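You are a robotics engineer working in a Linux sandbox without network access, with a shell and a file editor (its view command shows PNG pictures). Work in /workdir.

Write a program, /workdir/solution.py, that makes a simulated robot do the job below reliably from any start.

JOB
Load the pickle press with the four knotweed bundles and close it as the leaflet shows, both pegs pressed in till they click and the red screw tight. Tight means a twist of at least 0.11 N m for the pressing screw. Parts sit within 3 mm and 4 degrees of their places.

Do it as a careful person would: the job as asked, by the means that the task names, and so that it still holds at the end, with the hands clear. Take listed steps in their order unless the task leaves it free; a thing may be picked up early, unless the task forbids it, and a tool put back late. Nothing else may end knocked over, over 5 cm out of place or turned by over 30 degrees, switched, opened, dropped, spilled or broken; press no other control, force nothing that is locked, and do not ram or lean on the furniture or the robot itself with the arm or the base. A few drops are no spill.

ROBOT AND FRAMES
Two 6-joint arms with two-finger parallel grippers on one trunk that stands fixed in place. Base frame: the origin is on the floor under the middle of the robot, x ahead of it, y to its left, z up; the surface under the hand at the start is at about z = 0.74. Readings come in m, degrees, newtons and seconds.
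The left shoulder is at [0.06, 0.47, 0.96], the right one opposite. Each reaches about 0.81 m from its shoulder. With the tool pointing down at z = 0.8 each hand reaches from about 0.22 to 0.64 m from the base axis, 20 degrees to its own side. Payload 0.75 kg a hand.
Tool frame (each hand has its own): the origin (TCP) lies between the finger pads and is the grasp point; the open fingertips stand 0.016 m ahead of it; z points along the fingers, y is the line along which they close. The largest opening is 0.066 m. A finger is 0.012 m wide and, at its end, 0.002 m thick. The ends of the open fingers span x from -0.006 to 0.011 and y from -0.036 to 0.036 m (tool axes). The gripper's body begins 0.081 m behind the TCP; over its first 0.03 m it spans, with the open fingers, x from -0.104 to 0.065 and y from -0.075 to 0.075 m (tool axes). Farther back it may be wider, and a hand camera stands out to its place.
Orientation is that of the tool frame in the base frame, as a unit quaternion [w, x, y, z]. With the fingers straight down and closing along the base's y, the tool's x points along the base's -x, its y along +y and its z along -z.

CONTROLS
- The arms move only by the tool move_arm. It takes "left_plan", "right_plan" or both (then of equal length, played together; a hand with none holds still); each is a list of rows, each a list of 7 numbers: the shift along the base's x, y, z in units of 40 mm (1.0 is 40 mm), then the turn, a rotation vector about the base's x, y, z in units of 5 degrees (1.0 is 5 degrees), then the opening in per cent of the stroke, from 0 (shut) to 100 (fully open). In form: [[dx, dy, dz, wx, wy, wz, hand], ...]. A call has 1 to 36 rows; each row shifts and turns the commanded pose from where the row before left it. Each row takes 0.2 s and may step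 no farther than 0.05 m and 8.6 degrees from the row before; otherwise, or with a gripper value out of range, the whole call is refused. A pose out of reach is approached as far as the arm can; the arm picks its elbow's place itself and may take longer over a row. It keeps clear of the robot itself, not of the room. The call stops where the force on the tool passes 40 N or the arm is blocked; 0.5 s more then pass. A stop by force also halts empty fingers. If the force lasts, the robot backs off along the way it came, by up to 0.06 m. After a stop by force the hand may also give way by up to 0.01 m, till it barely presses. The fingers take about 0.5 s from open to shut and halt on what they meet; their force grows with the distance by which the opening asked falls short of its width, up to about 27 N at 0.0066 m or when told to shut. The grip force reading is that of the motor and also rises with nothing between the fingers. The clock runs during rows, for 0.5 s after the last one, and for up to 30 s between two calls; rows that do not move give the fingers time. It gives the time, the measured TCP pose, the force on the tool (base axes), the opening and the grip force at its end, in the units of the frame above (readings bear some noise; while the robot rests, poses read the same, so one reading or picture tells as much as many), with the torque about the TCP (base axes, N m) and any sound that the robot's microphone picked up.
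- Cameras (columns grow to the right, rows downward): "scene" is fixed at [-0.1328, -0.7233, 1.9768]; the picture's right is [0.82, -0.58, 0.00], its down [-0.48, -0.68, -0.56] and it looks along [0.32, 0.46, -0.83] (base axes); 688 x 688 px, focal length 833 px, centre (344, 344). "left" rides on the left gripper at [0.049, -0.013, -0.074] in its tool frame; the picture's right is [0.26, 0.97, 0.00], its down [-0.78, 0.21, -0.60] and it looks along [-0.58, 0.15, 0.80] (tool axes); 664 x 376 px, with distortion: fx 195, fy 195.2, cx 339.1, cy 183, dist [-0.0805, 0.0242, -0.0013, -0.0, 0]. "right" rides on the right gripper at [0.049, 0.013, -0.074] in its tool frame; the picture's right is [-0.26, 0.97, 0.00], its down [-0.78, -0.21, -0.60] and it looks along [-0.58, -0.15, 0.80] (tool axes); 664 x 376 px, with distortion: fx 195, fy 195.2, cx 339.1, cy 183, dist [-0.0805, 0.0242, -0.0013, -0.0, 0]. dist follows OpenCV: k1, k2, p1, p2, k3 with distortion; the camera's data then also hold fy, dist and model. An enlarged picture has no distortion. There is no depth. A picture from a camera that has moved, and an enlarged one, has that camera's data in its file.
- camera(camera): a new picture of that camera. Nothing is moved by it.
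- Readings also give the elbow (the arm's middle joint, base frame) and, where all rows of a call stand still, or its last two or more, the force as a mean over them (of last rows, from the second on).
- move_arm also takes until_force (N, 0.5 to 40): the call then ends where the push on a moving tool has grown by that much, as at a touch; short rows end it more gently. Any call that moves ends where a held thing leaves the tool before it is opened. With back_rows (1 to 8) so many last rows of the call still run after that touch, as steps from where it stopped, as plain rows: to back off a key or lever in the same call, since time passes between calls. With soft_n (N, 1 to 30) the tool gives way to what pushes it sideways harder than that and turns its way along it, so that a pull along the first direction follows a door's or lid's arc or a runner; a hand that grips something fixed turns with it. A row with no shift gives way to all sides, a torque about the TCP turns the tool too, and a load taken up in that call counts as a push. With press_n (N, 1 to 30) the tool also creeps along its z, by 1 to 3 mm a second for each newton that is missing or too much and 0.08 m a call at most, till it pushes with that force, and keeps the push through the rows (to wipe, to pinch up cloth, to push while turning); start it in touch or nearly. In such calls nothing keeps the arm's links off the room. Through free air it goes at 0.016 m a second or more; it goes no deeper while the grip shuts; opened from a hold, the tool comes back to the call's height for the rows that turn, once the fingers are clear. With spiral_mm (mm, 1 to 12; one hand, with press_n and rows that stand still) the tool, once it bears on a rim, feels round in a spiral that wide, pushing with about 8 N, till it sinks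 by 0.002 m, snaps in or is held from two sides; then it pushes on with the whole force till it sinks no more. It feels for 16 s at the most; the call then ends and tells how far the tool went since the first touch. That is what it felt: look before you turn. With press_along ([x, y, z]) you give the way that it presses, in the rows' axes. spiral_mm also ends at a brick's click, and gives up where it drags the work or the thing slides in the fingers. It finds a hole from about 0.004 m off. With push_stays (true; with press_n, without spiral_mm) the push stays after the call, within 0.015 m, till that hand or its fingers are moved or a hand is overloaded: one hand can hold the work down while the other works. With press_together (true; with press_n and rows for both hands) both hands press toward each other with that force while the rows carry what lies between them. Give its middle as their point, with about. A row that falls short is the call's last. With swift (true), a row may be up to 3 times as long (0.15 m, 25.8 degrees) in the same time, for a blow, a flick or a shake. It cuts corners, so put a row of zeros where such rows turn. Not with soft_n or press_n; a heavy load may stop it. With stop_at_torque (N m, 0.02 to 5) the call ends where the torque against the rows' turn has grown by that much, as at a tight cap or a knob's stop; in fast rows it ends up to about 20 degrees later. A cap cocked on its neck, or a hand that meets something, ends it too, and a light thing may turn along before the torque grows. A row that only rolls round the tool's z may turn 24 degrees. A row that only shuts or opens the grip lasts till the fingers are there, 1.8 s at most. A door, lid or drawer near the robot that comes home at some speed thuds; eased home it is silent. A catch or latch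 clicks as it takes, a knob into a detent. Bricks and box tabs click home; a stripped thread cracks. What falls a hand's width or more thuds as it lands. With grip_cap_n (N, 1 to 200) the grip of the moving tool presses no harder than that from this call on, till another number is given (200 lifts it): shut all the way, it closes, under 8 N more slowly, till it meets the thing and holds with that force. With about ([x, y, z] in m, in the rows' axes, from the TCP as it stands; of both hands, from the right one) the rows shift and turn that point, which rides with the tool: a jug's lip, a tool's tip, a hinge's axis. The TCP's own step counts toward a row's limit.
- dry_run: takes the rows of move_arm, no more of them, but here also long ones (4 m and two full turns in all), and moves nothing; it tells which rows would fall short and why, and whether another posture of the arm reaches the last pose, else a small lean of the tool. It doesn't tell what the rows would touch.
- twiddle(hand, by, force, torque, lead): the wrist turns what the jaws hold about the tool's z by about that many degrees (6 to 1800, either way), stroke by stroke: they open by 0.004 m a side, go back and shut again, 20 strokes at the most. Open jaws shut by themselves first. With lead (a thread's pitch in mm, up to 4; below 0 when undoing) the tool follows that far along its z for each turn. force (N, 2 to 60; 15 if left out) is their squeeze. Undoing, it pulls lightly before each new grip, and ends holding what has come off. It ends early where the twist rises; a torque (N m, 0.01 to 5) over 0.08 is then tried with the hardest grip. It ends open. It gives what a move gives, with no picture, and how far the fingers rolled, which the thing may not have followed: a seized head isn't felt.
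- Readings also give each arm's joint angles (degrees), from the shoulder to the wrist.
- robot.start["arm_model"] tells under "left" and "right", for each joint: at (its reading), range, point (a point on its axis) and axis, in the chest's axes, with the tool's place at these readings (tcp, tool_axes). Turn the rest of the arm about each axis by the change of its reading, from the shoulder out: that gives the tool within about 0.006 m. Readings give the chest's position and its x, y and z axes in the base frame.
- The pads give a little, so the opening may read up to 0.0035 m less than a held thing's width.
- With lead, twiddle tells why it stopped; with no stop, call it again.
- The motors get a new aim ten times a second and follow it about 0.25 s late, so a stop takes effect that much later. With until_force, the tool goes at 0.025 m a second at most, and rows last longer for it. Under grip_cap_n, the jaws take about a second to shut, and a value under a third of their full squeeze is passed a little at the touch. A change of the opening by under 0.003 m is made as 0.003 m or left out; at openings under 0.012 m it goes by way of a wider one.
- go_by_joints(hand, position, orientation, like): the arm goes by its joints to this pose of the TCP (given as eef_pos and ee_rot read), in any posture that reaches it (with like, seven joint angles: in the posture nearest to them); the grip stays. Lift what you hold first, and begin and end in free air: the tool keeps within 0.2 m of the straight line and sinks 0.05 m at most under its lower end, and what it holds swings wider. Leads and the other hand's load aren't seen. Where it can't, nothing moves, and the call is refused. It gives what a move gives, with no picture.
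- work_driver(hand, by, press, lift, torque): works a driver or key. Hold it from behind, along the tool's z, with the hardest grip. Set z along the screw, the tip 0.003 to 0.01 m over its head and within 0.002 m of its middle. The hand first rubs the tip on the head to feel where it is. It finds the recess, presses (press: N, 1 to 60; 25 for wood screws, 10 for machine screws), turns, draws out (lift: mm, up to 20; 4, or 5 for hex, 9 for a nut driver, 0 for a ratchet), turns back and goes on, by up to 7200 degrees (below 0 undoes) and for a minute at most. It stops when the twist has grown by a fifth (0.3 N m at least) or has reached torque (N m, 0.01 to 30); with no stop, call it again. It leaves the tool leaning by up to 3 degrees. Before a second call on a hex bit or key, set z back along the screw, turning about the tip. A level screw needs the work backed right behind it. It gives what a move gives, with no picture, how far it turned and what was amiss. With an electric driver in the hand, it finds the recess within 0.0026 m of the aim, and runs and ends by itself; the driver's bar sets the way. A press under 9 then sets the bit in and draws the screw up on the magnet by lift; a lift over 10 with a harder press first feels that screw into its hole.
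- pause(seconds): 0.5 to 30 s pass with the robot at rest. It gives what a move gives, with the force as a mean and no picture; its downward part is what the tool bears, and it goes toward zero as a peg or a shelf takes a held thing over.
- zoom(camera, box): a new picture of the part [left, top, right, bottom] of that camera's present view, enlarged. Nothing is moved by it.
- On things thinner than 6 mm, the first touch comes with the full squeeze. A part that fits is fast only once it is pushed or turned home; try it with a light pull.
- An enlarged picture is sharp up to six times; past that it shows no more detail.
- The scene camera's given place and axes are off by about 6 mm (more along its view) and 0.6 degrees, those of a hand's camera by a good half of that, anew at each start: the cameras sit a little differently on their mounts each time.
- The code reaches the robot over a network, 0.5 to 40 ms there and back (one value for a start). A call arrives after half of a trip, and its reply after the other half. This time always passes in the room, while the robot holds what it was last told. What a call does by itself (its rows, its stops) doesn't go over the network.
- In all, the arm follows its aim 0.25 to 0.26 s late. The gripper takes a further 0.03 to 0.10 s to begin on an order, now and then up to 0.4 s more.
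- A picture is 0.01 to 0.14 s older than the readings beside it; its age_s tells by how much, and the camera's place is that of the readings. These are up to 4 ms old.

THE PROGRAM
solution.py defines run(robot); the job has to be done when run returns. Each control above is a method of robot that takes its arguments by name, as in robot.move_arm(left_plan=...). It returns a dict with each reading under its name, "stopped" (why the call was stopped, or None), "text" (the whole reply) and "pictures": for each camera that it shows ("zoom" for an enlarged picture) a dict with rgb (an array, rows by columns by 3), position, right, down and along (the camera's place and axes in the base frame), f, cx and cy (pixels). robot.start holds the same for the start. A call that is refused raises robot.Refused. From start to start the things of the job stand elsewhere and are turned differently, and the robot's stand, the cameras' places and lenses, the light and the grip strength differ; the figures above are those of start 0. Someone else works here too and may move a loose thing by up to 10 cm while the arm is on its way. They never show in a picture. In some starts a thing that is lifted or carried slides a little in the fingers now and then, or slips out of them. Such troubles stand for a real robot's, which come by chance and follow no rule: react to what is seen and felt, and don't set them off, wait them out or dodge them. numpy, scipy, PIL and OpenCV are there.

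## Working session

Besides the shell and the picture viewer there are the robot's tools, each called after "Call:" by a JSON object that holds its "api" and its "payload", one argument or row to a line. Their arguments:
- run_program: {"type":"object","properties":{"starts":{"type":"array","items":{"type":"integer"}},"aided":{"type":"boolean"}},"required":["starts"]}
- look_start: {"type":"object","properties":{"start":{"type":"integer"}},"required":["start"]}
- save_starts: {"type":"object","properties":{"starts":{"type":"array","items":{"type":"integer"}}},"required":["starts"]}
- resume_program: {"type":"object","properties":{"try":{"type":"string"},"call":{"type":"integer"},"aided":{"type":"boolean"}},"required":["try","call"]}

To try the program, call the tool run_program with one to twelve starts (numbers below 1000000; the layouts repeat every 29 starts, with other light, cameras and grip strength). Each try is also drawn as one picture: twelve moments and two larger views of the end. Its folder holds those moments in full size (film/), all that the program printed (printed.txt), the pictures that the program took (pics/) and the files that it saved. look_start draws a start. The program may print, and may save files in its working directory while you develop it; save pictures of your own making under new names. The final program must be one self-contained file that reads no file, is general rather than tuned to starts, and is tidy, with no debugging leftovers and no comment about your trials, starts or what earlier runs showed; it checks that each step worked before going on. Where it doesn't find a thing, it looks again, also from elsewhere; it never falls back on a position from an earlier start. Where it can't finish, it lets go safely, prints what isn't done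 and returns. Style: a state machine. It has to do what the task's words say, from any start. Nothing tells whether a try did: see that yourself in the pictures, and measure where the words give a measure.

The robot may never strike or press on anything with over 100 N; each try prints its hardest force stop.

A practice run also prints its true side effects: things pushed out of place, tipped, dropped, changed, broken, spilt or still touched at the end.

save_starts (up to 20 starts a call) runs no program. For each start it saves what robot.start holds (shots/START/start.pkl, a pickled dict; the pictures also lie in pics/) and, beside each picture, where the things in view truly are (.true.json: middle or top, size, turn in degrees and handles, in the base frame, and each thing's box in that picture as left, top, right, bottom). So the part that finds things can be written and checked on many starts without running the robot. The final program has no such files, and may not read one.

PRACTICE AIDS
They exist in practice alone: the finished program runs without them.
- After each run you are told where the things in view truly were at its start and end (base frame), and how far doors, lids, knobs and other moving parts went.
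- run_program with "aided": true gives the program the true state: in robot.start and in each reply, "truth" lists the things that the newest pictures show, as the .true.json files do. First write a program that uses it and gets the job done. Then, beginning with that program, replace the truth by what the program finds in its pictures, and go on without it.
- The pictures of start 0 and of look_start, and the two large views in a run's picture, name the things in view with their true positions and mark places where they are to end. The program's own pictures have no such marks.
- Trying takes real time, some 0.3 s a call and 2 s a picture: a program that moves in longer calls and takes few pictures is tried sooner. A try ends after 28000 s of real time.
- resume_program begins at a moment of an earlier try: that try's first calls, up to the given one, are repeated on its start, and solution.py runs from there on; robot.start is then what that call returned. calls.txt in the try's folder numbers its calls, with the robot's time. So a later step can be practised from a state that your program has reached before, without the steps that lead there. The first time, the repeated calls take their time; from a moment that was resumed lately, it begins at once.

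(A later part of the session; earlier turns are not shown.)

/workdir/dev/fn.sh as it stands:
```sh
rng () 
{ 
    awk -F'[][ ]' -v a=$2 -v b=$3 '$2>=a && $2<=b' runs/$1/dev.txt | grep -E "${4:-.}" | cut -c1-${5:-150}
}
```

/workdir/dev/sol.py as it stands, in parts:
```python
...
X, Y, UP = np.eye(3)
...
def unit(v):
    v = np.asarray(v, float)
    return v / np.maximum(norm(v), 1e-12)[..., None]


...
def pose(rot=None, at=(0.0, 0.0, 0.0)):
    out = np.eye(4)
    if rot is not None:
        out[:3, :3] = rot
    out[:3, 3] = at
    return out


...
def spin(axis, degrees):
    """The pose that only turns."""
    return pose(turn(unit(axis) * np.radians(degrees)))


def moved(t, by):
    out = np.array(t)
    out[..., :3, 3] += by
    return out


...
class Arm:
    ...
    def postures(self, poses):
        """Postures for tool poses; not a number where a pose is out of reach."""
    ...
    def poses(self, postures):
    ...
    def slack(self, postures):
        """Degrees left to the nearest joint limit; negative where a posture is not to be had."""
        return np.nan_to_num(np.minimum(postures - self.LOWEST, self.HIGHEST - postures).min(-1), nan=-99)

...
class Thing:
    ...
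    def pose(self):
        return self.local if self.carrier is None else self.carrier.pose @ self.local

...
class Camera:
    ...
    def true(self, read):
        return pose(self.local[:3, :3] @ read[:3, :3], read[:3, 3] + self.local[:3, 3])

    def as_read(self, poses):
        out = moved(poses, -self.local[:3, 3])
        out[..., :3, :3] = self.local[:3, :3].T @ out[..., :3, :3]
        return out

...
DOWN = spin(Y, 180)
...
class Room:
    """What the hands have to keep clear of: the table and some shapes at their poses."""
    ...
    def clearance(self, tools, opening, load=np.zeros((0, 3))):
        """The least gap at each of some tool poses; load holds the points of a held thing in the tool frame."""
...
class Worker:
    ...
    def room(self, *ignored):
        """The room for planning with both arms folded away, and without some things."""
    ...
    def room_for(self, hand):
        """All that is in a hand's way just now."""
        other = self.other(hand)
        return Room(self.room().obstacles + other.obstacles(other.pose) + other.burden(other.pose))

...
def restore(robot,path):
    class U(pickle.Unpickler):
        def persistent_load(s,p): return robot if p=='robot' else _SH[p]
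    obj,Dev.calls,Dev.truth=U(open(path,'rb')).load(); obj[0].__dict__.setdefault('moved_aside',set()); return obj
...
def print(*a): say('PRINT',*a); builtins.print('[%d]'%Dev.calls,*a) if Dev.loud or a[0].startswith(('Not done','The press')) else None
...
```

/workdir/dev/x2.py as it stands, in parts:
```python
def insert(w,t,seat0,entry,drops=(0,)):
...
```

```bash
cd /workdir; ls runs/061_start11/*.pkl | tr '\n' ' '; ls dev/t3*.py; cat dev/t32.py | head -30; grep -n "def dev_run" -A60 dev/*.py | head -100
```

```text
runs/061_start11/ck_BUNDLES_176.pkl runs/061_start11/ck_BUNDLES_229.pkl runs/061_start11/ck_BUNDLES_250.pkl runs/061_start11/ck_BUNDLES_307.pkl runs/061_start11/ck_BUNDLES_353.pkl runs/061_start11/ck_BUNDLES_404.pkl runs/061_start11/ck_GRID_117.pkl runs/061_start11/ck_LID_470.pkl runs/061_start11/ck_PLATE_415.pkl runs/061_start11/ck_SURVEY_2.pkl runs/061_start11/ck_TUB_88.pkl dev/t3.py
dev/t30.py
dev/t31.py
dev/t32.py
dev/t33.py
dev/t34.py
dev/t35.py
import sys; sys.path.insert(0,'/workdir/dev'); import os; os.chdir('/tmp')
from sol import *
from builtins import print
import glob,time,json
class Stop(Exception): pass
def fake_aside(s,t,site): print('   aside',t.name,t.pose[:2,3].round(2),'site',site[:2,3].round(3),yaw_of(site).round()); raise Stop
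def fake_fetch(s,t,g): sites,sur=g.poses,g.surcharges; b=sites[np.argmin(sur)]; print('   move to',b[:2,3].round(3),yaw_of(b).round(),'extra %.1f'%np.min(sur)); raise Stop
_e=PressJob.efforts
def eff(s,sites): r=_e(s,sites); print('  now',sites[0][:2,3].round(3),yaw_of(sites[0]).round(),'%.0f best %.0f n %d'%(r[0],r.min(),len(r)),end=''); return r
PressJob.move_aside=fake_aside; PressJob.fetch=fake_fetch; PressJob.efforts=eff
def from_truth(s):
    job,_=restore(None,'/workdir/runs/057_start19/ck_TUB_44.pkl')
    T={}
    for f in glob.glob(f'/workdir/shots/{s}/pics/*.true.json'):
        j=json.load(open(f)); j=j if isinstance(j,list) else j.get('things',j)
        for t in j:
            if t['name'] in KIND: T.setdefault(KIND[t['name']],{})[tuple(t['centre'])]=t
    for sh in (TUB,GRID,PLATE,LID,BUNDLE,PEG,SCREW,*BOARDS):
        ts=list(T.get(sh,{}).values())
        for th,t in zip([x for x in job.things if x.shape is sh],ts+ts):
            th.local=truth_pose(t)
            if sh is PRESS_BOARD and th.local[1,0]>0: th.local=th.local@spin(UP,180)
    l=[x for x in job.things if x.shape is LEAFLET][0]; l.local=moved(l.local,job.station()[:3,3]-[.5,0,.74])
    for h in job.hands: h.local=np.eye(4)
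    return job
if __name__=='__main__':
  for s in map(int,sys.argv[1:]):
    job=from_truth(s); job.pending=State.GRID; t0=time.time(); print(s,end='')
    try: job.place_tub(); print('   stays')
    except Stop: pass
dev/hook.py:159:def dev_run(robot,until=None,ck=None):
dev/hook.py-160-    robot=Spy(robot); Dev.until=until; first=State.SURVEY
dev/hook.py-161-    job=PressJob(robot) if ck is None else None
dev/hook.py-162-    if ck: job,first=restore(robot,ck); job.handlers={k:getattr(job,v) for k,v in _HANDLERS.items()}
dev/hook.py-163-    job.handlers={k:_logged(job,k,f) for k,f in job.handlers.items()}
dev/hook.py-164-    if ck: job.handlers[State.SURVEY]=lambda: first
dev/hook.py-165-    try: job.run()
dev/hook.py-166-    except SystemExit: pass
dev/hook.py-167-    except Exception: say('CRASH',traceback.format_exc()); builtins.print(traceback.format_exc()[-600:])
dev/hook.py-168-    say('FINAL',all_true(job))
dev/hook.py-169-    say('END t %.0f cpu %.0f'%(time.time()-Dev.t0,time.process_time()))
dev/hook.py-170-_HANDLERS=dict(zip(State,'survey place_tub fit_grid fit_bundle fit_plate fit_lid fit_peg fit_screw tighten clear'.split()))
dev/hook.py-171-wrap_method(Eyes,'rummage',lambda s,r,c,t,*a: say('RUMMAGE',t.name,t.known and (t.pose[:3,3].round(3),angle_between(t.pose[:3,:3]@t.shape.rest[2,:3],UP).round(),versus(t.shape,t.pose))))
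dev/hook.py-172-wrap_method(Planner,'handiest',lambda s,r,*a: say('handiest %.1f'%r.cost,r.hand.name,r.grasp.yaw,r.grasp.lean,r.grasp.roll,r.grasp.askew,r.grasp.width))
dev/hook.py-173-wrap_method(PressJob,'move_aside',lambda s,r,t,site: say('ASIDE',t.name,t.pose[:2,3].round(3),'site',site[:2,3].round(3)))
dev/hook.py-174-wrap_method(PressJob,'place_tub',lambda s,r: say('SITE',s.tub.pose[:2,3].round(3),yaw_of(s.tub.pose).round()))
--
dev/sol.py:2905:def dev_run(robot,until=None,ck=None):
dev/sol.py-2906-    robot=Spy(robot); Dev.until=until; first=State.SURVEY
dev/sol.py-2907-    job=PressJob(robot) if ck is None else None
dev/sol.py-2908-    if ck: job,first=restore(robot,ck); job.handlers={k:getattr(job,v) for k,v in _HANDLERS.items()}
dev/sol.py-2909-    job.handlers={k:_logged(job,k,f) for k,f in job.handlers.items()}
dev/sol.py-2910-    if ck: job.handlers[State.SURVEY]=lambda: first
dev/sol.py-2911-    try: job.run()
dev/sol.py-2912-    except SystemExit: pass
dev/sol.py-2913-    except Exception: say('CRASH',traceback.format_exc()); builtins.print(traceback.format_exc()[-600:])
dev/sol.py-2914-    say('FINAL',all_true(job))
dev/sol.py-2915-    say('END t %.0f cpu %.0f'%(time.time()-Dev.t0,time.process_time()))
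dev/sol.py-2916-_HANDLERS=dict(zip(State,'survey place_tub fit_grid fit_bundle fit_plate fit_lid fit_peg fit_screw tighten clear'.split()))
dev/sol.py-2917-wrap_method(Eyes,'rummage',lambda s,r,c,t,*a: say('RUMMAGE',t.name,t.known and (t.pose[:3,3].round(3),angle_between(t.pose[:3,:3]@t.shape.rest[2,:3],UP).round(),versus(t.shape,t.pose))))
dev/sol.py-2918-wrap_method(Planner,'handiest',lambda s,r,*a: say('handiest %.1f'%r.cost,r.hand.name,r.grasp.yaw,r.grasp.lean,r.grasp.roll,r.grasp.askew,r.grasp.width))
dev/sol.py-2919-wrap_method(PressJob,'move_aside',lambda s,r,t,site: say('ASIDE',t.name,t.pose[:2,3].round(3),'site',site[:2,3].round(3)))
dev/sol.py-2920-wrap_method(PressJob,'place_tub',lambda s,r: say('SITE',s.tub.pose[:2,3].round(3),yaw_of(s.tub.pose).round()))
```

```bash
cd /workdir; cat src/d_arm.py; cat > dev/t36.py <<'E'
import sys; sys.path.insert(0,'/workdir/dev'); import os; os.chdir('/tmp')
from sol import *
from builtins import print
np.set_printoptions(precision=1,suppress=True,linewidth=200)
job,_=restore(None,'/workdir/runs/061_start11/ck_LID_470.pkl')
hand=job.hands[0]; arm=hand.arm; room=job.room_for(hand)
inward = -np.sign(hand.arm.shoulder[1])
rest = hand.true(moved(spin(UP, 80 * inward) @ DOWN, hand.arm.shoulder + [0.03, 0.23 * inward, 0.04]))
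print('pose',hand.pose[:3,3]*1000,hand.pose[:3,2],arm.goal,arm.posture,'other',job.hands[1].pose[:3,3]*1000)
start,goal=arm.goal, arm.postures(hand.as_read(rest)); print(goal)
ends=arm.poses(np.array([start,goal])); opening=max(arm.width,arm.opening)
for sh,at in room.obstacles:
    r=Room([(sh,at)]); print([k for k,v in globals().items() if v is sh and k.isupper()],at[:3,3]*1000,1000*r.clearance(np.array([hand.true(e) for e in ends]),opening))
gaps = room.clearance(np.array([hand.true(end) for end in ends]), opening)
inward = unit((arm.shoulder - ends[:, :3, 3]) * [1, 1, 0])
for lift,pull in [(None,0)]+[(lift, pull) for lift in (0, 0.025, 0.05, 0.09, 0.15) for pull in (0, 0.06, 0.14, -0.05)]:
        corners = [start, goal]
        if lift is not None:
            rise = ends[:, 2, 3].max() + lift - ends[:, 2, 3]
            corners[1:1] = arm.postures(moved(ends, rise[:, None] * UP + pull * inward))
            if not arm.slack(np.array(corners[1:3])).min() >= -5: print(lift,pull,'reach',arm.slack(np.array(corners[1:3]))); continue
        path = np.vstack([np.linspace(a, b, int((abs(b - a) * [3, 3, 2, 1, 1, 0.7]).max() / 7) + 2) for a, b in zip(corners, corners[1:])])
        tools = arm.poses(path)
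        found = room.clearance(np.array([hand.true(tool) for tool in tools]), opening)
        i=found.argmin(); print(lift,pull,found.min()*1000,i,len(found),tools[i,:3,3]*1000)
E
python3 dev/t36.py
```

```text
# ---------------------------------------------------------------- arms

class Setback(Exception):
    """A step did not go as planned."""


class Slide(Setback):
    """A held thing has moved in the fingers, so that its way has to be planned anew."""


class Arm:
    """One arm. Postures are (waist, upper arm's rise, elbow bend, forearm roll, wrist pitch, wrist roll) in degrees.

    All poses here are in terms of the arm's readings. Its joints are soft and stick, so each is aimed past its
    goal by what it sags and by the band of its friction, on the side towards which it moves.
    """

    UPPER_ARM, FOREARM, HAND = 0.3059, 0.300, 0.1997
    OPEN = 0.066
    LOWEST = np.array([-170, 14, 22, -165, 14, -170])
    HIGHEST = np.array([170, 170, 158, 165, 120, 170])
    BANDS = np.array([0.15, 0.65, 0.35, 0.15, 0.2, 0.2])
    LEAST_TRAVEL = np.array([0.35, 0.5, 0.5, 0.5, 0.5, 0.5])
    STIFFNESS = np.radians([103, 270, 225, 43, 115, 10])  # N m for each degree that a joint trails its aim
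    WEIGHTS = np.array([6.5, 2.5, 2.5])  # N, as if borne at the elbow, the wrist and the TCP

    def __init__(self, robot, side):
        self.robot, self.side = robot, side
        self.shoulder = np.add(robot.start["chest position"], robot.start["arm_model"][side]["point"][1])
        self.trim, self.heard = np.zeros(6), ""
        self.note(robot.start)
        self.opening, self.trouble = self.width, None
        self.resync()

    def postures(self, poses):
        """Postures for tool poses; not a number where a pose is out of reach."""
        across, along = poses[..., :3, 0], poses[..., :3, 2]
        wrist = poses[..., :3, 3] - self.HAND * along - self.shoulder
        reach, upper, fore = norm(wrist), self.UPPER_ARM, self.FOREARM
        with np.errstate(invalid="ignore"):
            rise = np.arcsin(wrist[..., 2] / reach)
            up = rise + np.arccos((reach ** 2 + upper ** 2 - fore ** 2) / (2 * reach * upper))
            down = rise - np.arccos((reach ** 2 + fore ** 2 - upper ** 2) / (2 * reach * fore))
        waist = np.arctan2(wrist[..., 1], wrist[..., 0])
        ahead, left, above = self._forearm_axes(waist, down)
        roll = np.arctan2((along * left).sum(-1), -(along * above).sum(-1))
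        pitch = np.arccos(np.clip((along * ahead).sum(-1), -1, 1))
        hinge = np.cos(roll)[..., None] * left + np.sin(roll)[..., None] * above
        twist = np.arctan2((across * hinge).sum(-1), -(across * np.cross(along, hinge)).sum(-1))
        return np.degrees(np.stack([waist, up, up - down, roll, pitch, twist], -1))

    @staticmethod
    def _forearm_axes(waist, rise):
        ahead = np.stack([np.cos(rise) * np.cos(waist), np.cos(rise) * np.sin(waist), np.sin(rise)], -1)
        left = np.stack([-np.sin(waist), np.cos(waist), 0 * waist], -1)
        return ahead, left, np.cross(ahead, left)

    def joints(self, postures):
        """Places of the elbow and the wrist."""
        waist, up, bend = np.moveaxis(np.radians(postures)[..., :3], -1, 0)
        elbow = self.shoulder + self.UPPER_ARM * self._forearm_axes(waist, up)[0]
        return elbow, elbow + self.FOREARM * self._forearm_axes(waist, up - bend)[0]

    def poses(self, postures):
        waist, up, bend, roll, pitch, twist = np.moveaxis(np.radians(postures), -1, 0)
        ahead, left, above = self._forearm_axes(waist, up - bend)
        roll, pitch, twist = roll[..., None], pitch[..., None], twist[..., None]
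        hinge = np.cos(roll) * left + np.sin(roll) * above
        along = np.cos(pitch) * ahead + np.sin(pitch) * np.cross(hinge, ahead)
        across = np.sin(twist) * hinge - np.cos(twist) * np.cross(along, hinge)
        out = np.zeros(np.shape(waist) + (4, 4))
        out[..., :3, :] = np.stack([across, np.cross(along, across), along,
                                    self.joints(postures)[1] + self.HAND * along], -1)
        out[..., 3, 3] = 1
        return out

    def slack(self, postures):
        """Degrees left to the nearest joint limit; negative where a posture is not to be had."""
        return np.nan_to_num(np.minimum(postures - self.LOWEST, self.HIGHEST - postures).min(-1), nan=-99)

    def note(self, reply):
        w, x, y, z = reply[self.side + "_ee_rot"]
        self.tool = pose(Rotation.from_quat([x, y, z, w]).as_matrix(), reply[self.side + "_eef_pos"])
        self.posture = self.postures(self.tool)
        self.width = reply[self.side + "_width"]
        self.force = np.array(reply[self.side + "_ft_force"])
        self.moment = np.array(reply[self.side + "_moment"])
        self.heard += str(reply.get("heard") or "")
        self.reply = reply

    def _aim_for(self, posture):
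        nearby = posture + 0.1 * np.eye(7, 6)
        energy = self.WEIGHTS @ np.array([*self.joints(nearby), self.poses(nearby)[:, :3, 3]])[..., 2]
        sag = (energy[:6] - energy[6]) / np.radians(0.1) / self.STIFFNESS
        return posture + sag + self.trim + self.sides * self.BANDS

    def resync(self):
        """Ask for the pose in which the arm stands, since the robot may have another one in mind."""
        self.commanded, self.aim, self.goal, self.sides = self.tool, self.posture, self.posture, np.zeros(6)
        aim = self._aim_for(self.goal)
        asked = self.poses(aim)
        with suppress(self.robot.Refused):
            self.note(self.robot.go_by_joints(
                hand=self.side, position=asked[:3, 3].tolist(), like=self.reply[self.side + "_joint angles"],
                orientation=np.roll(Rotation.from_matrix(asked[:3, :3]).as_quat(), 1).tolist()))
            self.commanded, self.aim = asked, aim

    def _row(self, target):
        """The row from the commanded pose to target, in the steps to which the robot rounds."""
        step = twist_to(self.commanded, target)
        metres, degrees = np.round(step[:3], 4), np.round(np.degrees(step[3:]), 1)
        self.commanded = nudged(self.commanded, np.r_[metres, np.radians(degrees)])
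        return [*(metres / 0.04).tolist(), *(degrees / 5).tolist(),
                float(np.clip(100 * self.opening / self.OPEN, 0, 100))]

    def _play(self, rows, **guards):
        for first in range(0, len(rows), 36):
            self.note(self.robot.move_arm(**{self.side + "_plan": rows[first:first + 36]}, **guards))
            self.trouble = self.reply["stopped"] or ("out of reach" if "out of reach" in self.reply["text"] else None)
            if self.trouble or "press_n" in guards:
                self.resync()
            if self.trouble:
                return False
        return True

    def follow(self, path, pace=0.03, **guards):
        """Go through postures, at most pace metres a row. Tells whether it got through unstopped."""
        aims = [self.aim]
        for posture in path:
            self.sides = np.where(abs(posture - self.goal) > 0.03, np.sign(posture - self.goal), self.sides)
            self.goal = np.array(posture)
            aim = self._aim_for(self.goal)
            between = self.poses(np.linspace(aims[-1], aim, 9))
            distance, angle = 8 * np.max([gap(a, b) for a, b in zip(between, between[1:])], axis=0)
            count = int(max(distance / pace, angle / 6, abs(aim - aims[-1]).max() / 8)) + 1
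            aims += list(np.linspace(aims[-1], aim, count + 1)[1:])
        self.aim = aims[-1]
        return self._play([self._row(target) for target in self.poses(np.array(aims[1:]))], **guards)

    def straight(self, start, target, step=0.015):
        """Postures along a straight line, slowing down towards its end."""
        distance, angle = gap(start, target)
        count = int(max(distance / step, angle / 4)) + 1
        shares = np.r_[np.arange(1, count), count - np.array([0.5, 0.2, 0.05, 0, 0])] / count
        path = self.postures(np.array([blend(start, target, share) for share in shares]))
        if self.slack(path).min() < -5:
            raise Setback(f"the {self.side} arm cannot follow the way")
        return list(path)

    def line(self, target, **guards):
        return self.follow(self.straight(self.poses(self.goal), target), **guards)

    def stroke(self, start, target, **guards):
        """Go to start and from there straight to target, with every joint freed from where it stuck."""
        way = self.postures(start) - self.postures(target)
        wind_up = np.where(way < -0.05, -1, 1) * np.maximum(self.LEAST_TRAVEL - abs(way), 0)
        lead_in = self.straight(self.poses(self.goal), start)[:-5] + [self.postures(start) + wind_up] * 2
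        return self.follow(lead_in + self.straight(start, target), **guards)

    def settle(self, start, target, within=0.7 * MM, tries=5):
        """Repeat a stroke through free air, trimming its aim till the readings agree with the target."""
        for attempt in range(tries):
            if not self.stroke(start, target):
                return False
            if norm(self.lag()) > 9 * MM:
                self.trouble = "something is in its way"
                return False
            if norm(self.lag() * [1, 1, 0.5]) < within and gap(self.tool, target)[1] < 1:
                break
            self.trim = np.clip(self.trim + (self.goal - self.posture) * (0.6 if attempt else 0.8), -1.2, 1.2)
        return True

    def push(self, at, forces):
        """Bear on what the tool touches at a pose with some forces (N) in turn."""
        posture = self.postures(at)
        levers = (self.poses(posture + 0.1 * np.eye(6))[:, :3, 3] - at[:3, 3]) / np.radians(0.1)
        return self.follow(np.repeat(posture + forces @ levers.T / self.STIFFNESS, 2, 0))

    def feel(self, way, force, radius):
        """Press along a way, feeling round in a spiral (radius in mm) for a place to sink in."""
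        self._play([self._row(self.commanded)] * 2, press_n=force, spiral_mm=radius, press_along=way.tolist())

    def twist(self, axis, degrees, advance, torque):
        """Turn about and advance (m) along an axis, given as a pose, in one go. Tells whether the torque was met."""
        start = inverse(axis) @ self.commanded
        shares = np.linspace(0, 1, int(np.ceil(degrees / 5)) + 1)[1:]
        self._play([self._row(axis @ moved(spin(UP, share * degrees), share * advance * UP) @ start)
                    for share in shares], stop_at_torque=torque)
        self.resync()
        if self.trouble and "torque" not in self.trouble:
            raise Setback(f"the {self.side} arm was held back: {self.trouble}")
        return bool(self.trouble)

    def lag(self):
        """How far the tool is held back from the pose last asked for."""
        return self.poses(self.goal)[:3, 3] - self.tool[:3, 3]

    def grip(self, opening):
        self.opening = min(opening, self.OPEN)
        self._play([self._row(self.commanded)] * 2)
        return self.width
pose [416.9 119.6 842.5] [ 0.4  0.3 -0.9] [ -56.    42.3   70.9   32.2   64.3 -102.4] [ -56.    42.    71.1   32.4   64.4 -102.3] other [295.3 -12.2 950.4]
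[-82.6 101.7 113.2  -0.   78.5  -2.6]
['ROBOT_BODY'] [0. 0. 0.] [87.  68.9]
['NEXT_TABLE'] [477.3 145.6 740. ] [ 87.  241.2]
['LEAFLET'] [637.6 177.1 740.1] [ 87.  241.2]
['PRESS_BOARD'] [ 475.7 -136.2  739.9] [ 87.  241.2]
['BUNDLE_BOARD'] [479.  427.5 739.9] [ 87.  241.2]
['TUB'] [374.9 148.9 739.9] [ 21.1 241.2]
['LID'] [ 474.6 -152.6  748. ] [ 87.  241.2]
['GRID'] [374.6 148.4 743.9] [ 58.5 241.2]
['PLATE'] [374.8 149.5 775.2] [ 34.9 241.2]
['SCREW'] [ 458.1 -310.9  753.2] [ 87.  241.2]
['BUNDLE'] [374.7 171.3 761.6] [ 58.4 241.2]
['BUNDLE'] [375.5 125.8 761.6] [ 52.1 241.2]
['BUNDLE'] [375.8 208.3 761.6] [ 87.  241.2]
['BUNDLE'] [375.1  88.3 761.6] [ 87.  241.2]
['PEG'] [ 370.4 -405.6  751.8] [ 87.  241.2]
['PEG'] [ 302.7 -363.1  750. ] [ 87.  241.2]
[] [295.3 -12.2 950.4] [ 29.1 147.5]
['LIMB'] [ 235.2 -146.3 1092.8] [ 87.  211.4]
['LIMB'] [  60. -470.  960.] [ 87.  241.2]
None 0 0.17070479691028584 4 27 [362.5 112.8 886.5]
0 0 1.3342675566673279 3 31 [420.3 111.  938.8]
0 0.06 6.389212682843208 3 41 [405.9 124.1 895.8]
0 0.14 -29.249489307403564 41 57 [  71.9  378.8 1000. ]
0 -0.05 -19.982029795646667 19 42 [ 336.9   70.2 1019.3]
0.025 0 1.7022815346717834 2 33 [421.9 109.7 906. ]
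0.025 0.06 5.476535186171532 3 41 [407.3 122.8 903.4]
0.025 0.14 -23.388296365737915 40 56 [  71.9  378.8 1025. ]
0.025 -0.05 -18.298142701387405 22 44 [ 327.2   69.8 1047.8]
0.05 0 -0.34917622804641735 2 36 [423.6 108.2 904.6]
0.05 0.06 7.935772538185119 2 41 [411.7 118.7 889.8]
0.05 0.14 -1.5330314636230469 43 55 [  74.7  357.  1047. ]
0.05 -0.05 reach [-6.6 33. ]
0.09 0 1.1005577445030212 4 42 [430.1 102.5 935.6]
0.09 0.06 2.1602240204811096 2 41 [414.4 116.4 897.6]
0.09 0.14 4.591302834451199 3 54 [403.9 124.1 897.2]
0.09 -0.05 reach [-99.   25.4]
0.15 0 reach [-99.   12.8]
0.15 0.06 -1.0034042596817017 3 41 [419.7 112.1 951.5]
0.15 0.14 4.850741364061832 5 49 [399.1 128.  952.5]
0.15 -0.05 reach [-99.   13.8]
```

```bash
cd /workdir; . dev/fn.sh; rng 061_start9 600 770 'PRINT|TOOK|handiest|direct|relay|RUMMAGE|STATE|peg|grip|line|travel|search' 200 | cut -c1-190 | head -230
```

```text
[600 800] line right [358.  -32.3 840.1] lag [-0.1  0.9  0.4] F [-0.9 -0.9  1.8] w 18.4
[601 802] line right [356.9 -31.5 837.6] lag [ 1.   0.1 -0.1] F [-1.  -1.   3.1] w 18.4
[602 804] line right [357.1 -31.5 836.3] lag [ 0.8  0.1 -1.8] F [-1.4 -3.3  5. ] w 18.4
[607 813] grip right 33.0 -> 33.5 0.0
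[608 815] line right [365.9 -65.3 854.8] lag [-0.   0.1  2.3] F [ 4.3  3.8 -4.2] w 33.5
[610 815]  measure left peg span 10/8 match 0.96 mk 0.00 shown 0.74 surp 1.3 [-2.5  0.5  0.9 -0.2 -0.2 -0.2] err [-0.9  1.5 -1.4] yaw -54.8
[611 815]  measure left peg span 4/7 match 0.97 mk 0.00 shown 0.74 surp 0.6 [-1.4  1.   1.3  0.   0.  -0. ] err [-0.8  1.5 -1.6] yaw -54.8
[613 815]  measure right peg span 8/7 match 0.79 mk 0.00 shown 0.85 surp 1.0 [ 0.  -0.5  1.2  0.1  0.1  0.1] err [ 0.9 -0.1 -2. ] yaw -54.6
[613 815] STANDS True peg [96.1 -0.6 78. ] yaw -74.3 tilt 0.2 TRUE [96.  -0.7 79. ] yaw -20 tilt 1
[613 815] STATE PEGS t 906 cpu 173
[613 815] direct inf
[613 815] direct inf
[614 820] travel left [0.09 0.24 1.  ] q [-82. 102. 113.  -0.  79.  -2.] bias [-3.4 -3.5  0.3 -0.6  0.2  1.2]
[615 825] travel right [ 0.66 -0.25  0.9 ] q [20. 41. 63.  2. 31. -7.] bias [ 9.7 -1.9  4.8  1.   4.4 -5. ]
[616 825]  measure right peg span 36/10 match 0.94 mk 0.00 shown 1.00 surp 1.9 [ -1.7 -13.7   0.5  -4.6   1.7  -0.4] err [ -0.4 -10.2   0.4] yaw 89.2
[617 825]  measure right peg span 4/3 match 0.93 mk 0.00 shown 1.00 surp 0.4 [-0.6 -0.2  0.5 -0.1  0.1  0. ] err [ 0.8 -1.1  0.5] yaw 89.5
[617 825] PRINT Trying to press both pegs in till they click: no hand could bring the peg to its place
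[617 825] STATE PEGS t 911 cpu 175
[617 825] direct inf
[617 825] direct inf
[617 825] handiest inf left -90 -54 0 45 0.02
[617 825] handiest 4.6 right 60 -54 0 0 0.0
[618 830] travel right [ 0.73 -0.24  0.82] q [ 13.  21.  47.  56.  27. -79.] bias [10.5  3.6  3.6  2.3  4.1 -4.5]
[619 830]  measure right peg span 26/4 match 0.95 mk 0.00 shown 1.00 surp 0.8 [-0.6  2.3 -0.1 -0.4  0.  -0.8] err [ 0.7  1.4 -0.1] yaw 88.8
[620 830]  measure right peg span 4/2 match 0.94 mk 0.00 shown 1.00 surp 0.3 [ 0.   0.  -0.1 -0.2 -0.1 -0.1] err [ 1.3 -0.6 -0.2] yaw 89.5
[621 831] grip right 2.0 -> 1.4 0.0
[622 833] travel right [ 0.73 -0.24  0.8 ] q [ 14.  19.  47.  59.  24. -82.] bias [11.1  1.   3.6  2.7  4.2 -3.7]
[623 833]  measure right peg span 4/2 match 0.88 mk 0.00 shown 1.00 surp 1.8 [ 0.2  1.3  0.3 -0.3 -0.3 -0.2] err [1.5 0.8 0.2] yaw 89.4
[626 838] line right [ 730.9 -235.4  773.4] lag [0.1 0.3 0.6] F [-4.3 -1.   3.5] w 1.4
[627 840] line right [ 730.8 -235.2  770.7] lag [0.2 0.1 0.3] F [-4.5 -0.1  2.9] w 1.4
[628 841] line right [ 730.7 -235.5  767.8] lag [0.3 0.4 0.2] F [-4.3 -1.3  3. ] w 1.4
[629 843] line right [ 686.3 -250.5  758.4] lag [2.3 0.6 7.6] F [ 6.   2.1 -5.5] w 1.4
[630 845] line right [ 681.6 -250.4  799.2] lag [ 4.7 -0.1  9.2] F [ 1.9  0.8 -3.9] w 1.4
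[630 845] PRINT Trying to press both pegs in till they click: no hand could bring the peg to its place
[632 855] travel right [ 0.1  -0.24  1.  ] q [ 82. 101. 113.   0.  79.   2.] bias [11.4 -0.1  2.9  4.3  4.4 -3.4]
[638 855]  measure scene peg span 11/20 match 0.56 mk 0.00 shown 1.00 surp 0.7 [ -1.2   1.   -0.3  -0.   -0.  -22.3] err [-314.2 -125.     7.7] yaw 39.7
[638 855] examine peg -0.19 [ 0.43 -0.36  0.75]
[639 855]  measure scene peg span 11/20 match 0.46 mk 0.00 shown 1.00 surp 0.3 [ 6.1 -8.5 -0.6  0.   0.  -5.4] err [  21.7 -408.5   -0.6] yaw 51.6
[639 855] examine peg -0.29 [ 0.76 -0.63  0.75]
[640 855]  measure scene peg span 11/20 match 0.47 mk 0.00 shown 1.00 surp 0.3 [-6.2 -4.4  1.3 -0.   0.  -5.3] err [ -51.2 -302.4    1.3] yaw -74.7
[640 855] examine peg -0.28 [ 0.7  -0.53  0.75]
[641 855]  measure scene peg span 11/20 match 0.28 mk 0.00 shown 1.00 surp 0.2 [-0.1 -4.   0.2 -0.  -0.   4.2] err [-105.7 -468.2  -68.8] yaw -57.0
[641 855] examine peg -0.47 [ 0.25 -0.5   0.75]
[642 855]  measure scene peg span 11/20 match 0.56 mk 0.00 shown 1.00 surp 0.9 [ -1.7  -0.9   0.1  -0.   -0.  -27.4] err [  23.6 -338.5  -60.9] yaw -54.5
[642 855] examine peg -0.19 [ 0.38 -0.36  0.75]
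[643 855]  measure scene peg span 11/20 match 0.42 mk 0.00 shown 1.00 surp 0.2 [-2.   7.7 -0.4  0.   0.  -1.9] err [-233.  -128.3    7.6] yaw 55.1
[643 855] examine peg -0.33 [ 0.52 -0.37  0.75]
[644 855]  measure scene peg span 11/20 match 0.46 mk 0.00 shown 1.01 surp 0.4 [-1.  -2.3  0.6 -0.6 -0.8  9.6] err [190.  484.1 -65.2] yaw 16.4
[644 855] examine peg -0.29 [0.55 0.46 0.75]
[645 855]  measure scene peg span 11/20 match 0.36 mk 0.00 shown 1.00 surp 0.6 [  0.   -2.8   0.8  -0.    0.  -18.3] err [-133.8  577.2  -68.2] yaw -69.9
[645 855] examine peg -0.39 [0.22 0.55 0.75]
[646 855]  measure scene peg span 11/20 match 0.37 mk 0.00 shown 1.00 surp 0.2 [ 3.8 -7.6 -0.1  0.  -0.   1.9] err [ -44.5 -343.6   -0.1] yaw 73.6
[646 855] examine peg -0.38 [ 0.7  -0.57  0.75]
[647 866] travel right [ 0.66 -0.28  0.91] q [ 17.  35.  44.   5.  60. -29.] bias [11.4 -0.1  2.9  4.3  4.4 -3.4]
[653 866]  measure right peg span 10/12 match 0.94 mk 0.00 shown 1.01 surp 0.8 [ 6.4  2.3 -9.2 -1.6  0.3  1.9] err [ 0.8  0.5 -1.2] yaw 0.6
[654 866]  measure right peg span 10/12 match 0.98 mk 0.00 shown 1.00 surp 0.8 [ 8.5  4.4 -9.3 -0.8  3.   1.5] err [ 0.9  0.6 -1.3] yaw 0.3
[655 866]  measure right peg span 10/12 match 0.27 mk 0.00 shown 0.95 surp 0.5 [ 2.6  5.7 -5.  -0.7  2.2  7.3] err [-103.1   52.    19. ] yaw -86.6
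[656 866]  measure right peg span 10/12 match 0.31 mk 0.00 shown 0.95 surp 0.6 [ 0.7  1.   0.6 -3.7 -0.4 15.1] err [23.1 47.2 24.6] yaw -78.8
[657 866]  measure right peg span 10/12 match 0.24 mk 0.00 shown 1.00 surp 0.5 [ 2.7  5.8 -5.2 -1.2  0.6  6.5] err [-104.9   42.    34.8] yaw -87.3
[658 866]  measure right peg span 10/12 match 0.24 mk 0.00 shown 0.97 surp 0.9 [ 1.5 -1.  -3.6 11.9 -1.4  6.8] err [ 7.9 35.2 36.4] yaw 15.3
[659 866]  measure right peg span 10/12 match 0.36 mk 0.00 shown 0.71 surp 1.0 [ -4.2 -15.5  11.3   3.4  -0.9   3.9] err [-95.9  62.7  83.3] yaw 12.3
[660 866]  measure right peg span 38/24 match 0.99 mk 0.00 shown 1.00 surp 0.3 [-0.1 -0.  -0.2  0.6  2.2 -0.2] err [ 0.8  0.6 -1.5] yaw 0.7
[661 866]  measure right peg span 4/2 match 0.96 mk 0.00 shown 1.00 surp 0.2 [ 0.  -0.1 -0.  -0.1 -0.3  0.1] err [ 0.9  0.5 -1.4] yaw 0.8
[661 866] RUMMAGE peg (array([ 0.75, -0.23,  0.75]), np.float64(16.0), 'err [ 0.9  0.5 -1.4] yaw 0.8')
[661 866] STATE PEGS t 970 cpu 194
[661 866] direct inf
[661 866] direct inf
[662 882] travel right [ 0.67 -0.26  0.9 ] q [21. 40. 60. -6. 34.  0.] bias [11.4 -0.1  3.   4.3  4.3 -3.4]
[663 882]  measure right peg span 16/9 match 0.93 mk 0.00 shown 1.00 surp 0.8 [ 0.6  2.2  2.1 -0.1  0.1  0.4] err [1.4 2.7 0.7] yaw 1.3
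[664 882]  measure right peg span 4/2 match 0.93 mk 0.00 shown 1.00 surp 0.2 [-0.4 -0.1  0.3  0.1  0.4 -0. ] err [ 1.1  2.  -0.4] yaw 1.1
[664 882] PRINT Trying to press both pegs in till they click: no hand could bring the peg to its place
[664 882] STATE PEGS t 974 cpu 196
[664 882] direct inf
[664 882] direct inf
[664 882] handiest inf left -90 -54 0 45 0.02
[664 882] handiest 4.7 right 240 36 0 0 0.0
[665 891] travel right [ 0.73 -0.24  0.82] q [ 18.  21.  44.  13.  22. 135.] bias [11.  -1.   2.   4.4  4.4 -3.6]
[666 891]  measure right peg span 25/4 match 0.97 mk 0.00 shown 1.00 surp 0.4 [ 0.2 -1.8  1.5 -0.4  0.1 -0. ] err [1.6 0.3 0.8] yaw 1.2
[667 891]  measure right peg span 4/2 match 0.98 mk 0.00 shown 1.00 surp 0.1 [ 0.   0.  -0.1 -0.  -0.1  0. ] err [ 1.7  1.8 -0.6] yaw 1.0
[668 892] grip right 2.0 -> 1.6 0.0
[669 893] travel right [ 0.73 -0.24  0.8 ] q [ 18.  19.  44.  14.  20. 133.] bias [10.8  0.2  0.8  4.8  4.2 -3.6]
[670 893]  measure right peg span 4/1 match 0.67 mk 0.00 shown 0.15 surp 0.4 [ 0.2  0.2  0.3  0.   0.2 -0. ] err [ 1.8  2.  -0.2] yaw 1.0
[670 893]   refit peg match 0.80 surp 0.4 [ 0.7  0.8 -1.7 -0.7  0.2 -0.3] err [ 2.4  2.6 -2.3] yaw 0.9
[672 897] line right [ 738.1 -236.5  772.3] lag [-2.3  0.9 -2.3] F [-8.3 -1.9  4.7] w 1.6
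[673 898] line right [ 739.2 -236.6  772.3] lag [-3.4  1.  -5.3] F [-6.3 -1.6  5.5] w 1.4
[673 898] PRINT Trying to press both pegs in till they click: the right arm cannot follow the way
[674 900] line right [ 718.6 -246.9  784.9] lag [1.8 1.2 8.9] F [ 7.7  3.3 -4.7] w 1.6
[676 911] travel right [ 0.1  -0.24  1.  ] q [ 83. 102. 114.  -0.  78.   3.] bias [10.7  0.2  1.1  4.8  4.2 -3.6]
[682 911]  measure scene peg span 11/20 match 0.58 mk 0.00 shown 1.00 surp 0.8 [ -1.2   1.   -0.3  -0.   -0.  -22.4] err [-311.2 -126.     7.7] yaw 36.5
[682 911] examine peg -0.17 [ 0.43 -0.36  0.75]
[683 911]  measure scene peg span 11/20 match 0.40 mk 0.00 shown 1.00 surp 0.2 [ 5.3 -7.4 -0.1 -0.  -0.  -4.6] err [  23.9 -408.4   -0.1] yaw 49.3
[683 911] examine peg -0.35 [ 0.76 -0.63  0.75]
[684 911]  measure scene peg span 11/20 match 0.52 mk 0.00 shown 1.02 surp 0.3 [-6.2 -4.7  1.1 -0.   0.  -5.4] err [ -48.2 -303.7    1.1] yaw -77.8
[684 911] examine peg -0.23 [ 0.7  -0.53  0.75]
[685 911]  measure scene peg span 11/20 match 0.30 mk 0.00 shown 1.00 surp 0.2 [-0.1 -4.1  0.1 -0.  -0.   4.3] err [-105.7 -468.3  -68.9] yaw -57.0
[685 911] examine peg -0.45 [ 0.25 -0.5   0.75]
[686 911]  measure scene peg span 11/20 match 0.56 mk 0.00 shown 1.00 surp 0.9 [ -1.7  -1.    0.   -0.    0.  -27.7] err [  23.6 -338.6  -61. ] yaw -54.7
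[686 911] examine peg -0.19 [ 0.38 -0.36  0.75]
[687 911]  measure scene peg span 11/20 match 0.42 mk 0.00 shown 1.01 surp 0.4 [-0.8 -2.4  0.4 -0.4 -0.7  9.6] err [190.3 483.9 -65.4] yaw 16.4
[687 911] examine peg -0.33 [0.55 0.46 0.75]
[688 911]  measure scene peg span 11/20 match 0.42 mk 0.00 shown 1.00 surp 0.2 [-2.   7.6 -0.5  0.   0.  -1.4] err [-230.  -129.4    7.5] yaw 52.5
[688 911] examine peg -0.33 [ 0.52 -0.37  0.75]
[689 911]  measure scene peg span 11/20 match 0.38 mk 0.00 shown 1.00 surp 0.6 [  0.1  -2.9   0.6  -0.    0.  -18.3] err [-133.8  577.1  -68.4] yaw -69.8
[689 911] examine peg -0.37 [0.22 0.55 0.75]
[690 911]  measure scene peg span 11/20 match 0.37 mk 0.00 shown 1.02 surp 0.2 [ 3.8 -7.6 -0.1  0.  -0.   1.9] err [ -41.5 -344.6   -0.1] yaw 70.5
[690 911] examine peg -0.38 [ 0.7  -0.57  0.75]
[690 911] FOUND scene peg [ 0.43 -0.36  0.76] err [-311.5 -125.6    8. ] yaw 34.9
[690 911] STATE PEGS t 1002 cpu 202
[690 911] direct 6.3
[691 918] grip right 33.0 -> 32.6 0.1
[692 922] travel right [ 0.41 -0.3   0.82] q [ 46.  46.  95. -46.  69. -38.] bias [10.7  0.2  1.1  4.8  4.2 -3.6]
[693 922]  measure right peg span 47/11 match 0.22 mk 0.00 shown 0.97 surp 1.0 [ 8.2  7.7 -7.   0.5 -0.1  0.5] err [-303.2 -117.9    1. ] yaw 35.4
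[693 922]   UNSEEN right peg
[699 922]  measure right peg span 11/20 match 0.23 mk 0.00 shown 1.00 surp 1.4 [  4.7  -7.  -21.   -0.9   0.7 -11.5] err [-298.8 -120.7  -13. ] yaw -15.8
[699 922] examine peg -0.52 [ 0.44 -0.35  0.75]
[700 922]  measure right peg span 11/20 match 0.23 mk 0.00 shown 1.00 surp 0.2 [ 2.5  0.3 -2.4 -0.1  0.   5. ] err [-223.  -113.3    5.6] yaw 88.1
[700 922] examine peg -0.44 [ 0.52 -0.35  0.75]
[701 922]  measure right peg span 11/20 match 0.43 mk 0.00 shown 1.00 surp 0.2 [-2.9  0.4  2.9 -0.6  0.3 -2.2] err [-264.4 -155.2   10.1] yaw -25.9
[701 922] examine peg -0.32 [ 0.48 -0.39  0.75]
[702 922]  measure right peg span 11/20 match 0.19 mk 0.00 shown 0.98 surp 0.3 [ 0.3  2.4  4.3  0.4  0.1 -2.1] err [  32.8 -338.2  -56.7] yaw -63.3
[702 922] examine peg -0.56 [ 0.39 -0.38  0.75]
[703 922]  measure right peg span 11/20 match 0.17 mk 0.00 shown 1.01 surp 0.1 [-0.3 -1.5 -2.  -0.1  0.1 -1.5] err [-231.8 -155.1    5.4] yaw -44.7
[703 922] examine peg -0.58 [ 0.51 -0.39  0.75]
[704 922]  measure right peg span 11/20 match 0.51 mk 0.00 shown 0.78 surp 2.1 [ 23.7 -18.2 -33.3  -4.1   3.9  -5.8] err [-223.7 -165.8  -26.3] yaw -34.5
[704 922] examine peg -0.25 [ 0.5  -0.38  0.75]
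[705 922]  measure right peg span 11/20 match 0.77 mk 0.00 shown 0.28 surp 1.3 [  1.7   3.6  20.8  -0.2   0.2 -13.5] err [ -58.1 -306.2  -48.2] yaw 42.1
[705 922] examine peg -0.24 [ 0.3  -0.33  0.75]
[706 922]  measure right peg span 11/20 match 0.22 mk 0.00 shown 0.99 surp 0.4 [-3.8  0.8  6.4 -0.   0.5  0.5] err [-237.2 -130.8   14.4] yaw -71.9
[706 922] examine peg -0.53 [ 0.51 -0.36  0.75]
[707 922]  measure right peg span 11/20 match 0.36 mk 0.00 shown 0.56 surp 0.6 [-0.1  0.5 -5.9 -0.1  0.  15.8] err [  31.3 -316.4  -66.9] yaw -55.2
[707 922] examine peg -0.51 [ 0.39 -0.35  0.75]
[707 922] PRINT Trying to press both pegs in till they click: the peg is not where it was
[708 928] travel right [ 0.1  -0.24  1.  ] q [ 82. 102. 114.   0.  78.   2.] bias [10.7  0.2  1.1  4.8  4.2 -3.6]
[714 928]  measure scene peg span 11/20 match 0.58 mk 0.00 shown 1.00 surp 0.8 [ -1.2   1.1  -0.3  -0.   -0.  -22.4] err [-311.2 -125.9    7.7] yaw 36.5
[714 928] examine peg -0.17 [ 0.43 -0.36  0.75]
[715 928]  measure scene peg span 11/20 match 0.40 mk 0.00 shown 1.00 surp 0.2 [ 5.1 -7.   0.1 -0.  -0.  -4.3] err [  23.8 -408.     0.1] yaw 49.7
[715 928] examine peg -0.35 [ 0.76 -0.63  0.75]
[716 928]  measure scene peg span 11/20 match 0.30 mk 0.00 shown 1.00 surp 0.2 [ 0.7 -4.1  0.  -0.  -0.  -6.2] err [-103.5 -468.1  -69. ] yaw -67.5
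[716 928] examine peg -0.45 [ 0.25 -0.5   0.75]
[717 928]  measure scene peg span 11/20 match 0.47 mk 0.00 shown 1.00 surp 0.3 [-6.2 -4.2  1.5 -0.  -0.  -5.2] err [ -48.2 -303.2    1.5] yaw -77.5
[717 928] examine peg -0.28 [ 0.7  -0.53  0.75]
[718 928]  measure scene peg span 11/20 match 0.56 mk 0.00 shown 1.00 surp 0.9 [ -1.7  -0.8   0.1  -0.   -0.  -27.4] err [  23.5 -338.5  -60.9] yaw -54.5
[718 928] examine peg -0.19 [ 0.38 -0.36  0.75]
[719 928]  measure scene peg span 11/20 match 0.44 mk 0.00 shown 1.00 surp 0.4 [-0.5 -2.9 -0.4 -0.1  1.3  8.5] err [190.5 483.6 -66. ] yaw 15.4
[719 928] examine peg -0.31 [0.55 0.46 0.75]
[720 928]  measure scene peg span 11/20 match 0.37 mk 0.00 shown 1.00 surp 0.6 [ -0.   -2.7   0.9  -0.    0.  -18.3] err [-133.9  577.3  -68.1] yaw -69.8
[720 928] examine peg -0.38 [0.22 0.55 0.75]
[721 928]  measure scene peg span 11/20 match 0.44 mk 0.00 shown 1.00 surp 0.2 [-1.9  7.5 -0.6  0.   0.  -1.6] err [-229.9 -129.5    7.4] yaw 52.3
[721 928] examine peg -0.31 [ 0.52 -0.37  0.75]
[722 928]  measure scene peg span 11/20 match 0.35 mk 0.00 shown 1.00 surp 0.2 [ 3.8 -7.5 -0.1  0.   0.   1.8] err [ -41.5 -344.5   -0.1] yaw 70.5
[722 928] examine peg -0.40 [ 0.7  -0.57  0.75]
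[722 928] FOUND scene peg [ 0.43 -0.36  0.76] err [-311.4 -125.6    8. ] yaw 35.8
[722 928] STATE PEGS t 1028 cpu 210
[722 928] direct 9.9
[722 928] relay 7.2
[723 936] grip right 43.0 -> 42.7 0.1
[724 941] travel right [ 0.44 -0.36  0.84] q [ 19.  61. 102.  -8.  48.   0.] bias [10.7  0.2  1.1  4.8  4.2 -3.6]
[725 941]  measure right peg span 50/12 match 0.33 mk 0.00 shown 1.00 surp 2.9 [ 12.7 -40.6  18.6  -1.1  -0.4  -3.9] err [-298.7 -166.1   26.6] yaw 31.9
[725 941]   UNSEEN right peg
[731 941]  measure right peg span 11/20 match 0.23 mk 0.00 shown 0.87 surp 0.6 [ -0.3   1.1 -12.8   0.2  -0.5  -4.1] err [  24.5 -339.8  -73.9] yaw 51.5
[731 941] examine peg -0.52 [ 0.39 -0.36  0.75]
[732 941]  measure right peg span 11/20 match 0.34 mk 0.00 shown 1.00 surp 0.6 [  5.5   0.7 -10.8   0.    0.1   7.9] err [-211.9 -122.9   -2.8] yaw 57.1
[732 941] examine peg -0.41 [ 0.53 -0.36  0.75]
[733 941]  measure right peg span 11/20 match 0.42 mk 0.00 shown 0.99 surp 0.8 [  9.9   1.3 -15.9   0.    0.3  -1.9] err [-223.5 -118.2   -7.9] yaw 86.3
[733 941] examine peg -0.33 [ 0.51 -0.35  0.75]
[734 941]  measure right peg span 11/20 match 0.33 mk 0.00 shown 0.99 surp 0.8 [  8.9   2.  -16.7   0.1   0.7   4.3] err [-300.6 -125.5   -8.7] yaw -87.6
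[734 941] examine peg -0.42 [ 0.43 -0.36  0.75]
[734 941] PRINT Trying to press both pegs in till they click: the peg is not where it was
[735 947] travel right [ 0.1  -0.24  1.  ] q [ 82. 102. 113.   0.  79.   3.] bias [10.7  0.2  1.1  4.8  4.2 -3.6]
[741 947]  measure scene peg span 11/20 match 0.58 mk 0.00 shown 1.00 surp 0.7 [ -1.3   1.2  -0.2  -0.   -0.  -22.3] err [-311.3 -125.8    7.8] yaw 36.6
[741 947] examine peg -0.17 [ 0.43 -0.36  0.75]
[742 947]  measure scene peg span 11/20 match 0.46 mk 0.00 shown 1.00 surp 0.3 [ 6.1 -8.6 -0.7  0.   0.  -5.4] err [  24.7 -409.6   -0.7] yaw 48.6
[742 947] examine peg -0.29 [ 0.76 -0.63  0.75]
[743 947]  measure scene peg span 11/20 match 0.47 mk 0.00 shown 0.98 surp 0.3 [-6.2 -4.2  1.4 -0.  -0.  -5.3] err [ -48.2 -303.2    1.4] yaw -77.6
[743 947] examine peg -0.28 [ 0.7  -0.53  0.75]
[744 947]  measure scene peg span 11/20 match 0.30 mk 0.00 shown 1.00 surp 0.2 [-0.1 -3.9  0.1 -0.  -0.   4.4] err [-105.7 -468.1  -68.9] yaw -56.9
[744 947] examine peg -0.45 [ 0.25 -0.5   0.75]
[745 947]  measure scene peg span 11/20 match 0.58 mk 0.00 shown 1.00 surp 0.9 [ -1.7  -0.9  -0.   -0.    0.  -27.8] err [  23.5 -338.6  -61. ] yaw -54.8
[745 947] examine peg -0.17 [ 0.38 -0.36  0.75]
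[746 947]  measure scene peg span 11/20 match 0.38 mk 0.00 shown 1.00 surp 0.6 [  0.   -2.7   0.8   0.    0.  -18.2] err [-133.8  577.3  -68.2] yaw -69.8
[746 947] examine peg -0.37 [0.22 0.55 0.75]
[747 947]  measure scene peg span 11/20 match 0.42 mk 0.00 shown 1.01 surp 0.4 [-0.7 -2.5  0.3 -0.9 -0.4  9.5] err [190.3 483.9 -65.5] yaw 16.3
[747 947] examine peg -0.33 [0.55 0.46 0.75]
[748 947]  measure scene peg span 11/20 match 0.42 mk 0.00 shown 1.00 surp 0.2 [-1.9  7.4 -0.6  0.   0.  -1.1] err [-229.9 -129.6    7.4] yaw 52.8
[748 947] examine peg -0.33 [ 0.52 -0.37  0.75]
[749 947]  measure scene peg span 11/20 match 0.37 mk 0.00 shown 1.02 surp 0.2 [ 3.8 -7.5 -0.1  0.  -0.   1.8] err [ -41.5 -344.5   -0.1] yaw 70.5
[749 947] examine peg -0.38 [ 0.7  -0.57  0.75]
[749 947] FOUND scene peg [ 0.43 -0.36  0.76] err [-311.4 -125.5    8. ] yaw 36.5
[749 947] STATE PEGS t 1057 cpu 219
[749 947] direct 10.5
[749 947] relay 8.4
[750 956] grip right 33.0 -> 32.6 0.0
[751 962] travel right [ 0.43 -0.36  0.84] q [ 20.  62. 103.  -8.  47.  91.] bias [10.7  0.2  1.1  4.8  4.2 -3.6]
[752 962]  measure right peg span 50/13 match 0.35 mk 0.00 shown 0.96 surp 1.5 [  7.3  -7.2 -24.6  -0.3  -0.2   1.3] err [-304.1 -132.7  -16.6] yaw 37.8
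[752 962]   UNSEEN right peg
[758 962]  measure right peg span 11/20 match 0.31 mk 0.00 shown 1.00 surp 0.3 [ 2.  -0.8 -6.  -0.1  0.2 -0.7] err [-219.4 -128.3    2. ] yaw 43.5
[758 962] examine peg -0.44 [ 0.52 -0.36  0.75]
[759 962]  measure right peg span 11/20 match 0.26 mk 0.00 shown 0.99 surp 0.6 [ -2.7  -1.8 -12.2  -0.5  -0.1   7.2] err [  24.5 -344.   -73.2] yaw -88.0
[759 962] examine peg -0.49 [ 0.39 -0.36  0.75]
[760 962]  measure right peg span 11/20 match 0.30 mk 0.00 shown 0.99 surp 0.8 [ -2.4  -6.9 -14.   -0.9  -0.2 -15.9] err [-305.8 -130.4   -6. ] yaw 23.6
[760 962] examine peg -0.45 [ 0.44 -0.36  0.75]
[761 962]  measure right peg span 11/20 match 0.25 mk 0.00 shown 0.98 surp 0.9 [  7.8  -4.3 -20.7  -0.4   0.4  -4.6] err [-229.6 -135.9  -12.7] yaw -28.3
[761 962] examine peg -0.50 [ 0.51 -0.36  0.75]
[762 962]  measure right peg span 11/20 match 0.16 mk 0.00 shown 0.93 surp 0.9 [-0.4  9.5 12.5 -0.1  0.4 23. ] err [-299.8 -246.    12.5] yaw -68.9
[762 962] examine peg -0.59 [ 0.45 -0.49  0.75]
[763 962]  measure right peg span 11/20 match 0.33 mk 0.00 shown 1.00 surp 0.2 [ 1.8 -0.3 -3.3  0.4 -0.   3.7] err [  22.2 -348.8  -64.3] yaw -76.8
[763 962] examine peg -0.42 [ 0.38 -0.38  0.75]
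[763 962] PRINT Trying to press both pegs in till they click: the peg is not where it was
[764 970] travel right [ 0.1  -0.24  1.  ] q [ 83. 102. 113.   0.  79.   3.] bias [10.7  0.2  1.1  4.8  4.2 -3.6]
[764 970] PRINT Not done: press both pegs in till they click; put the screw into the lid; tighten the screw
```

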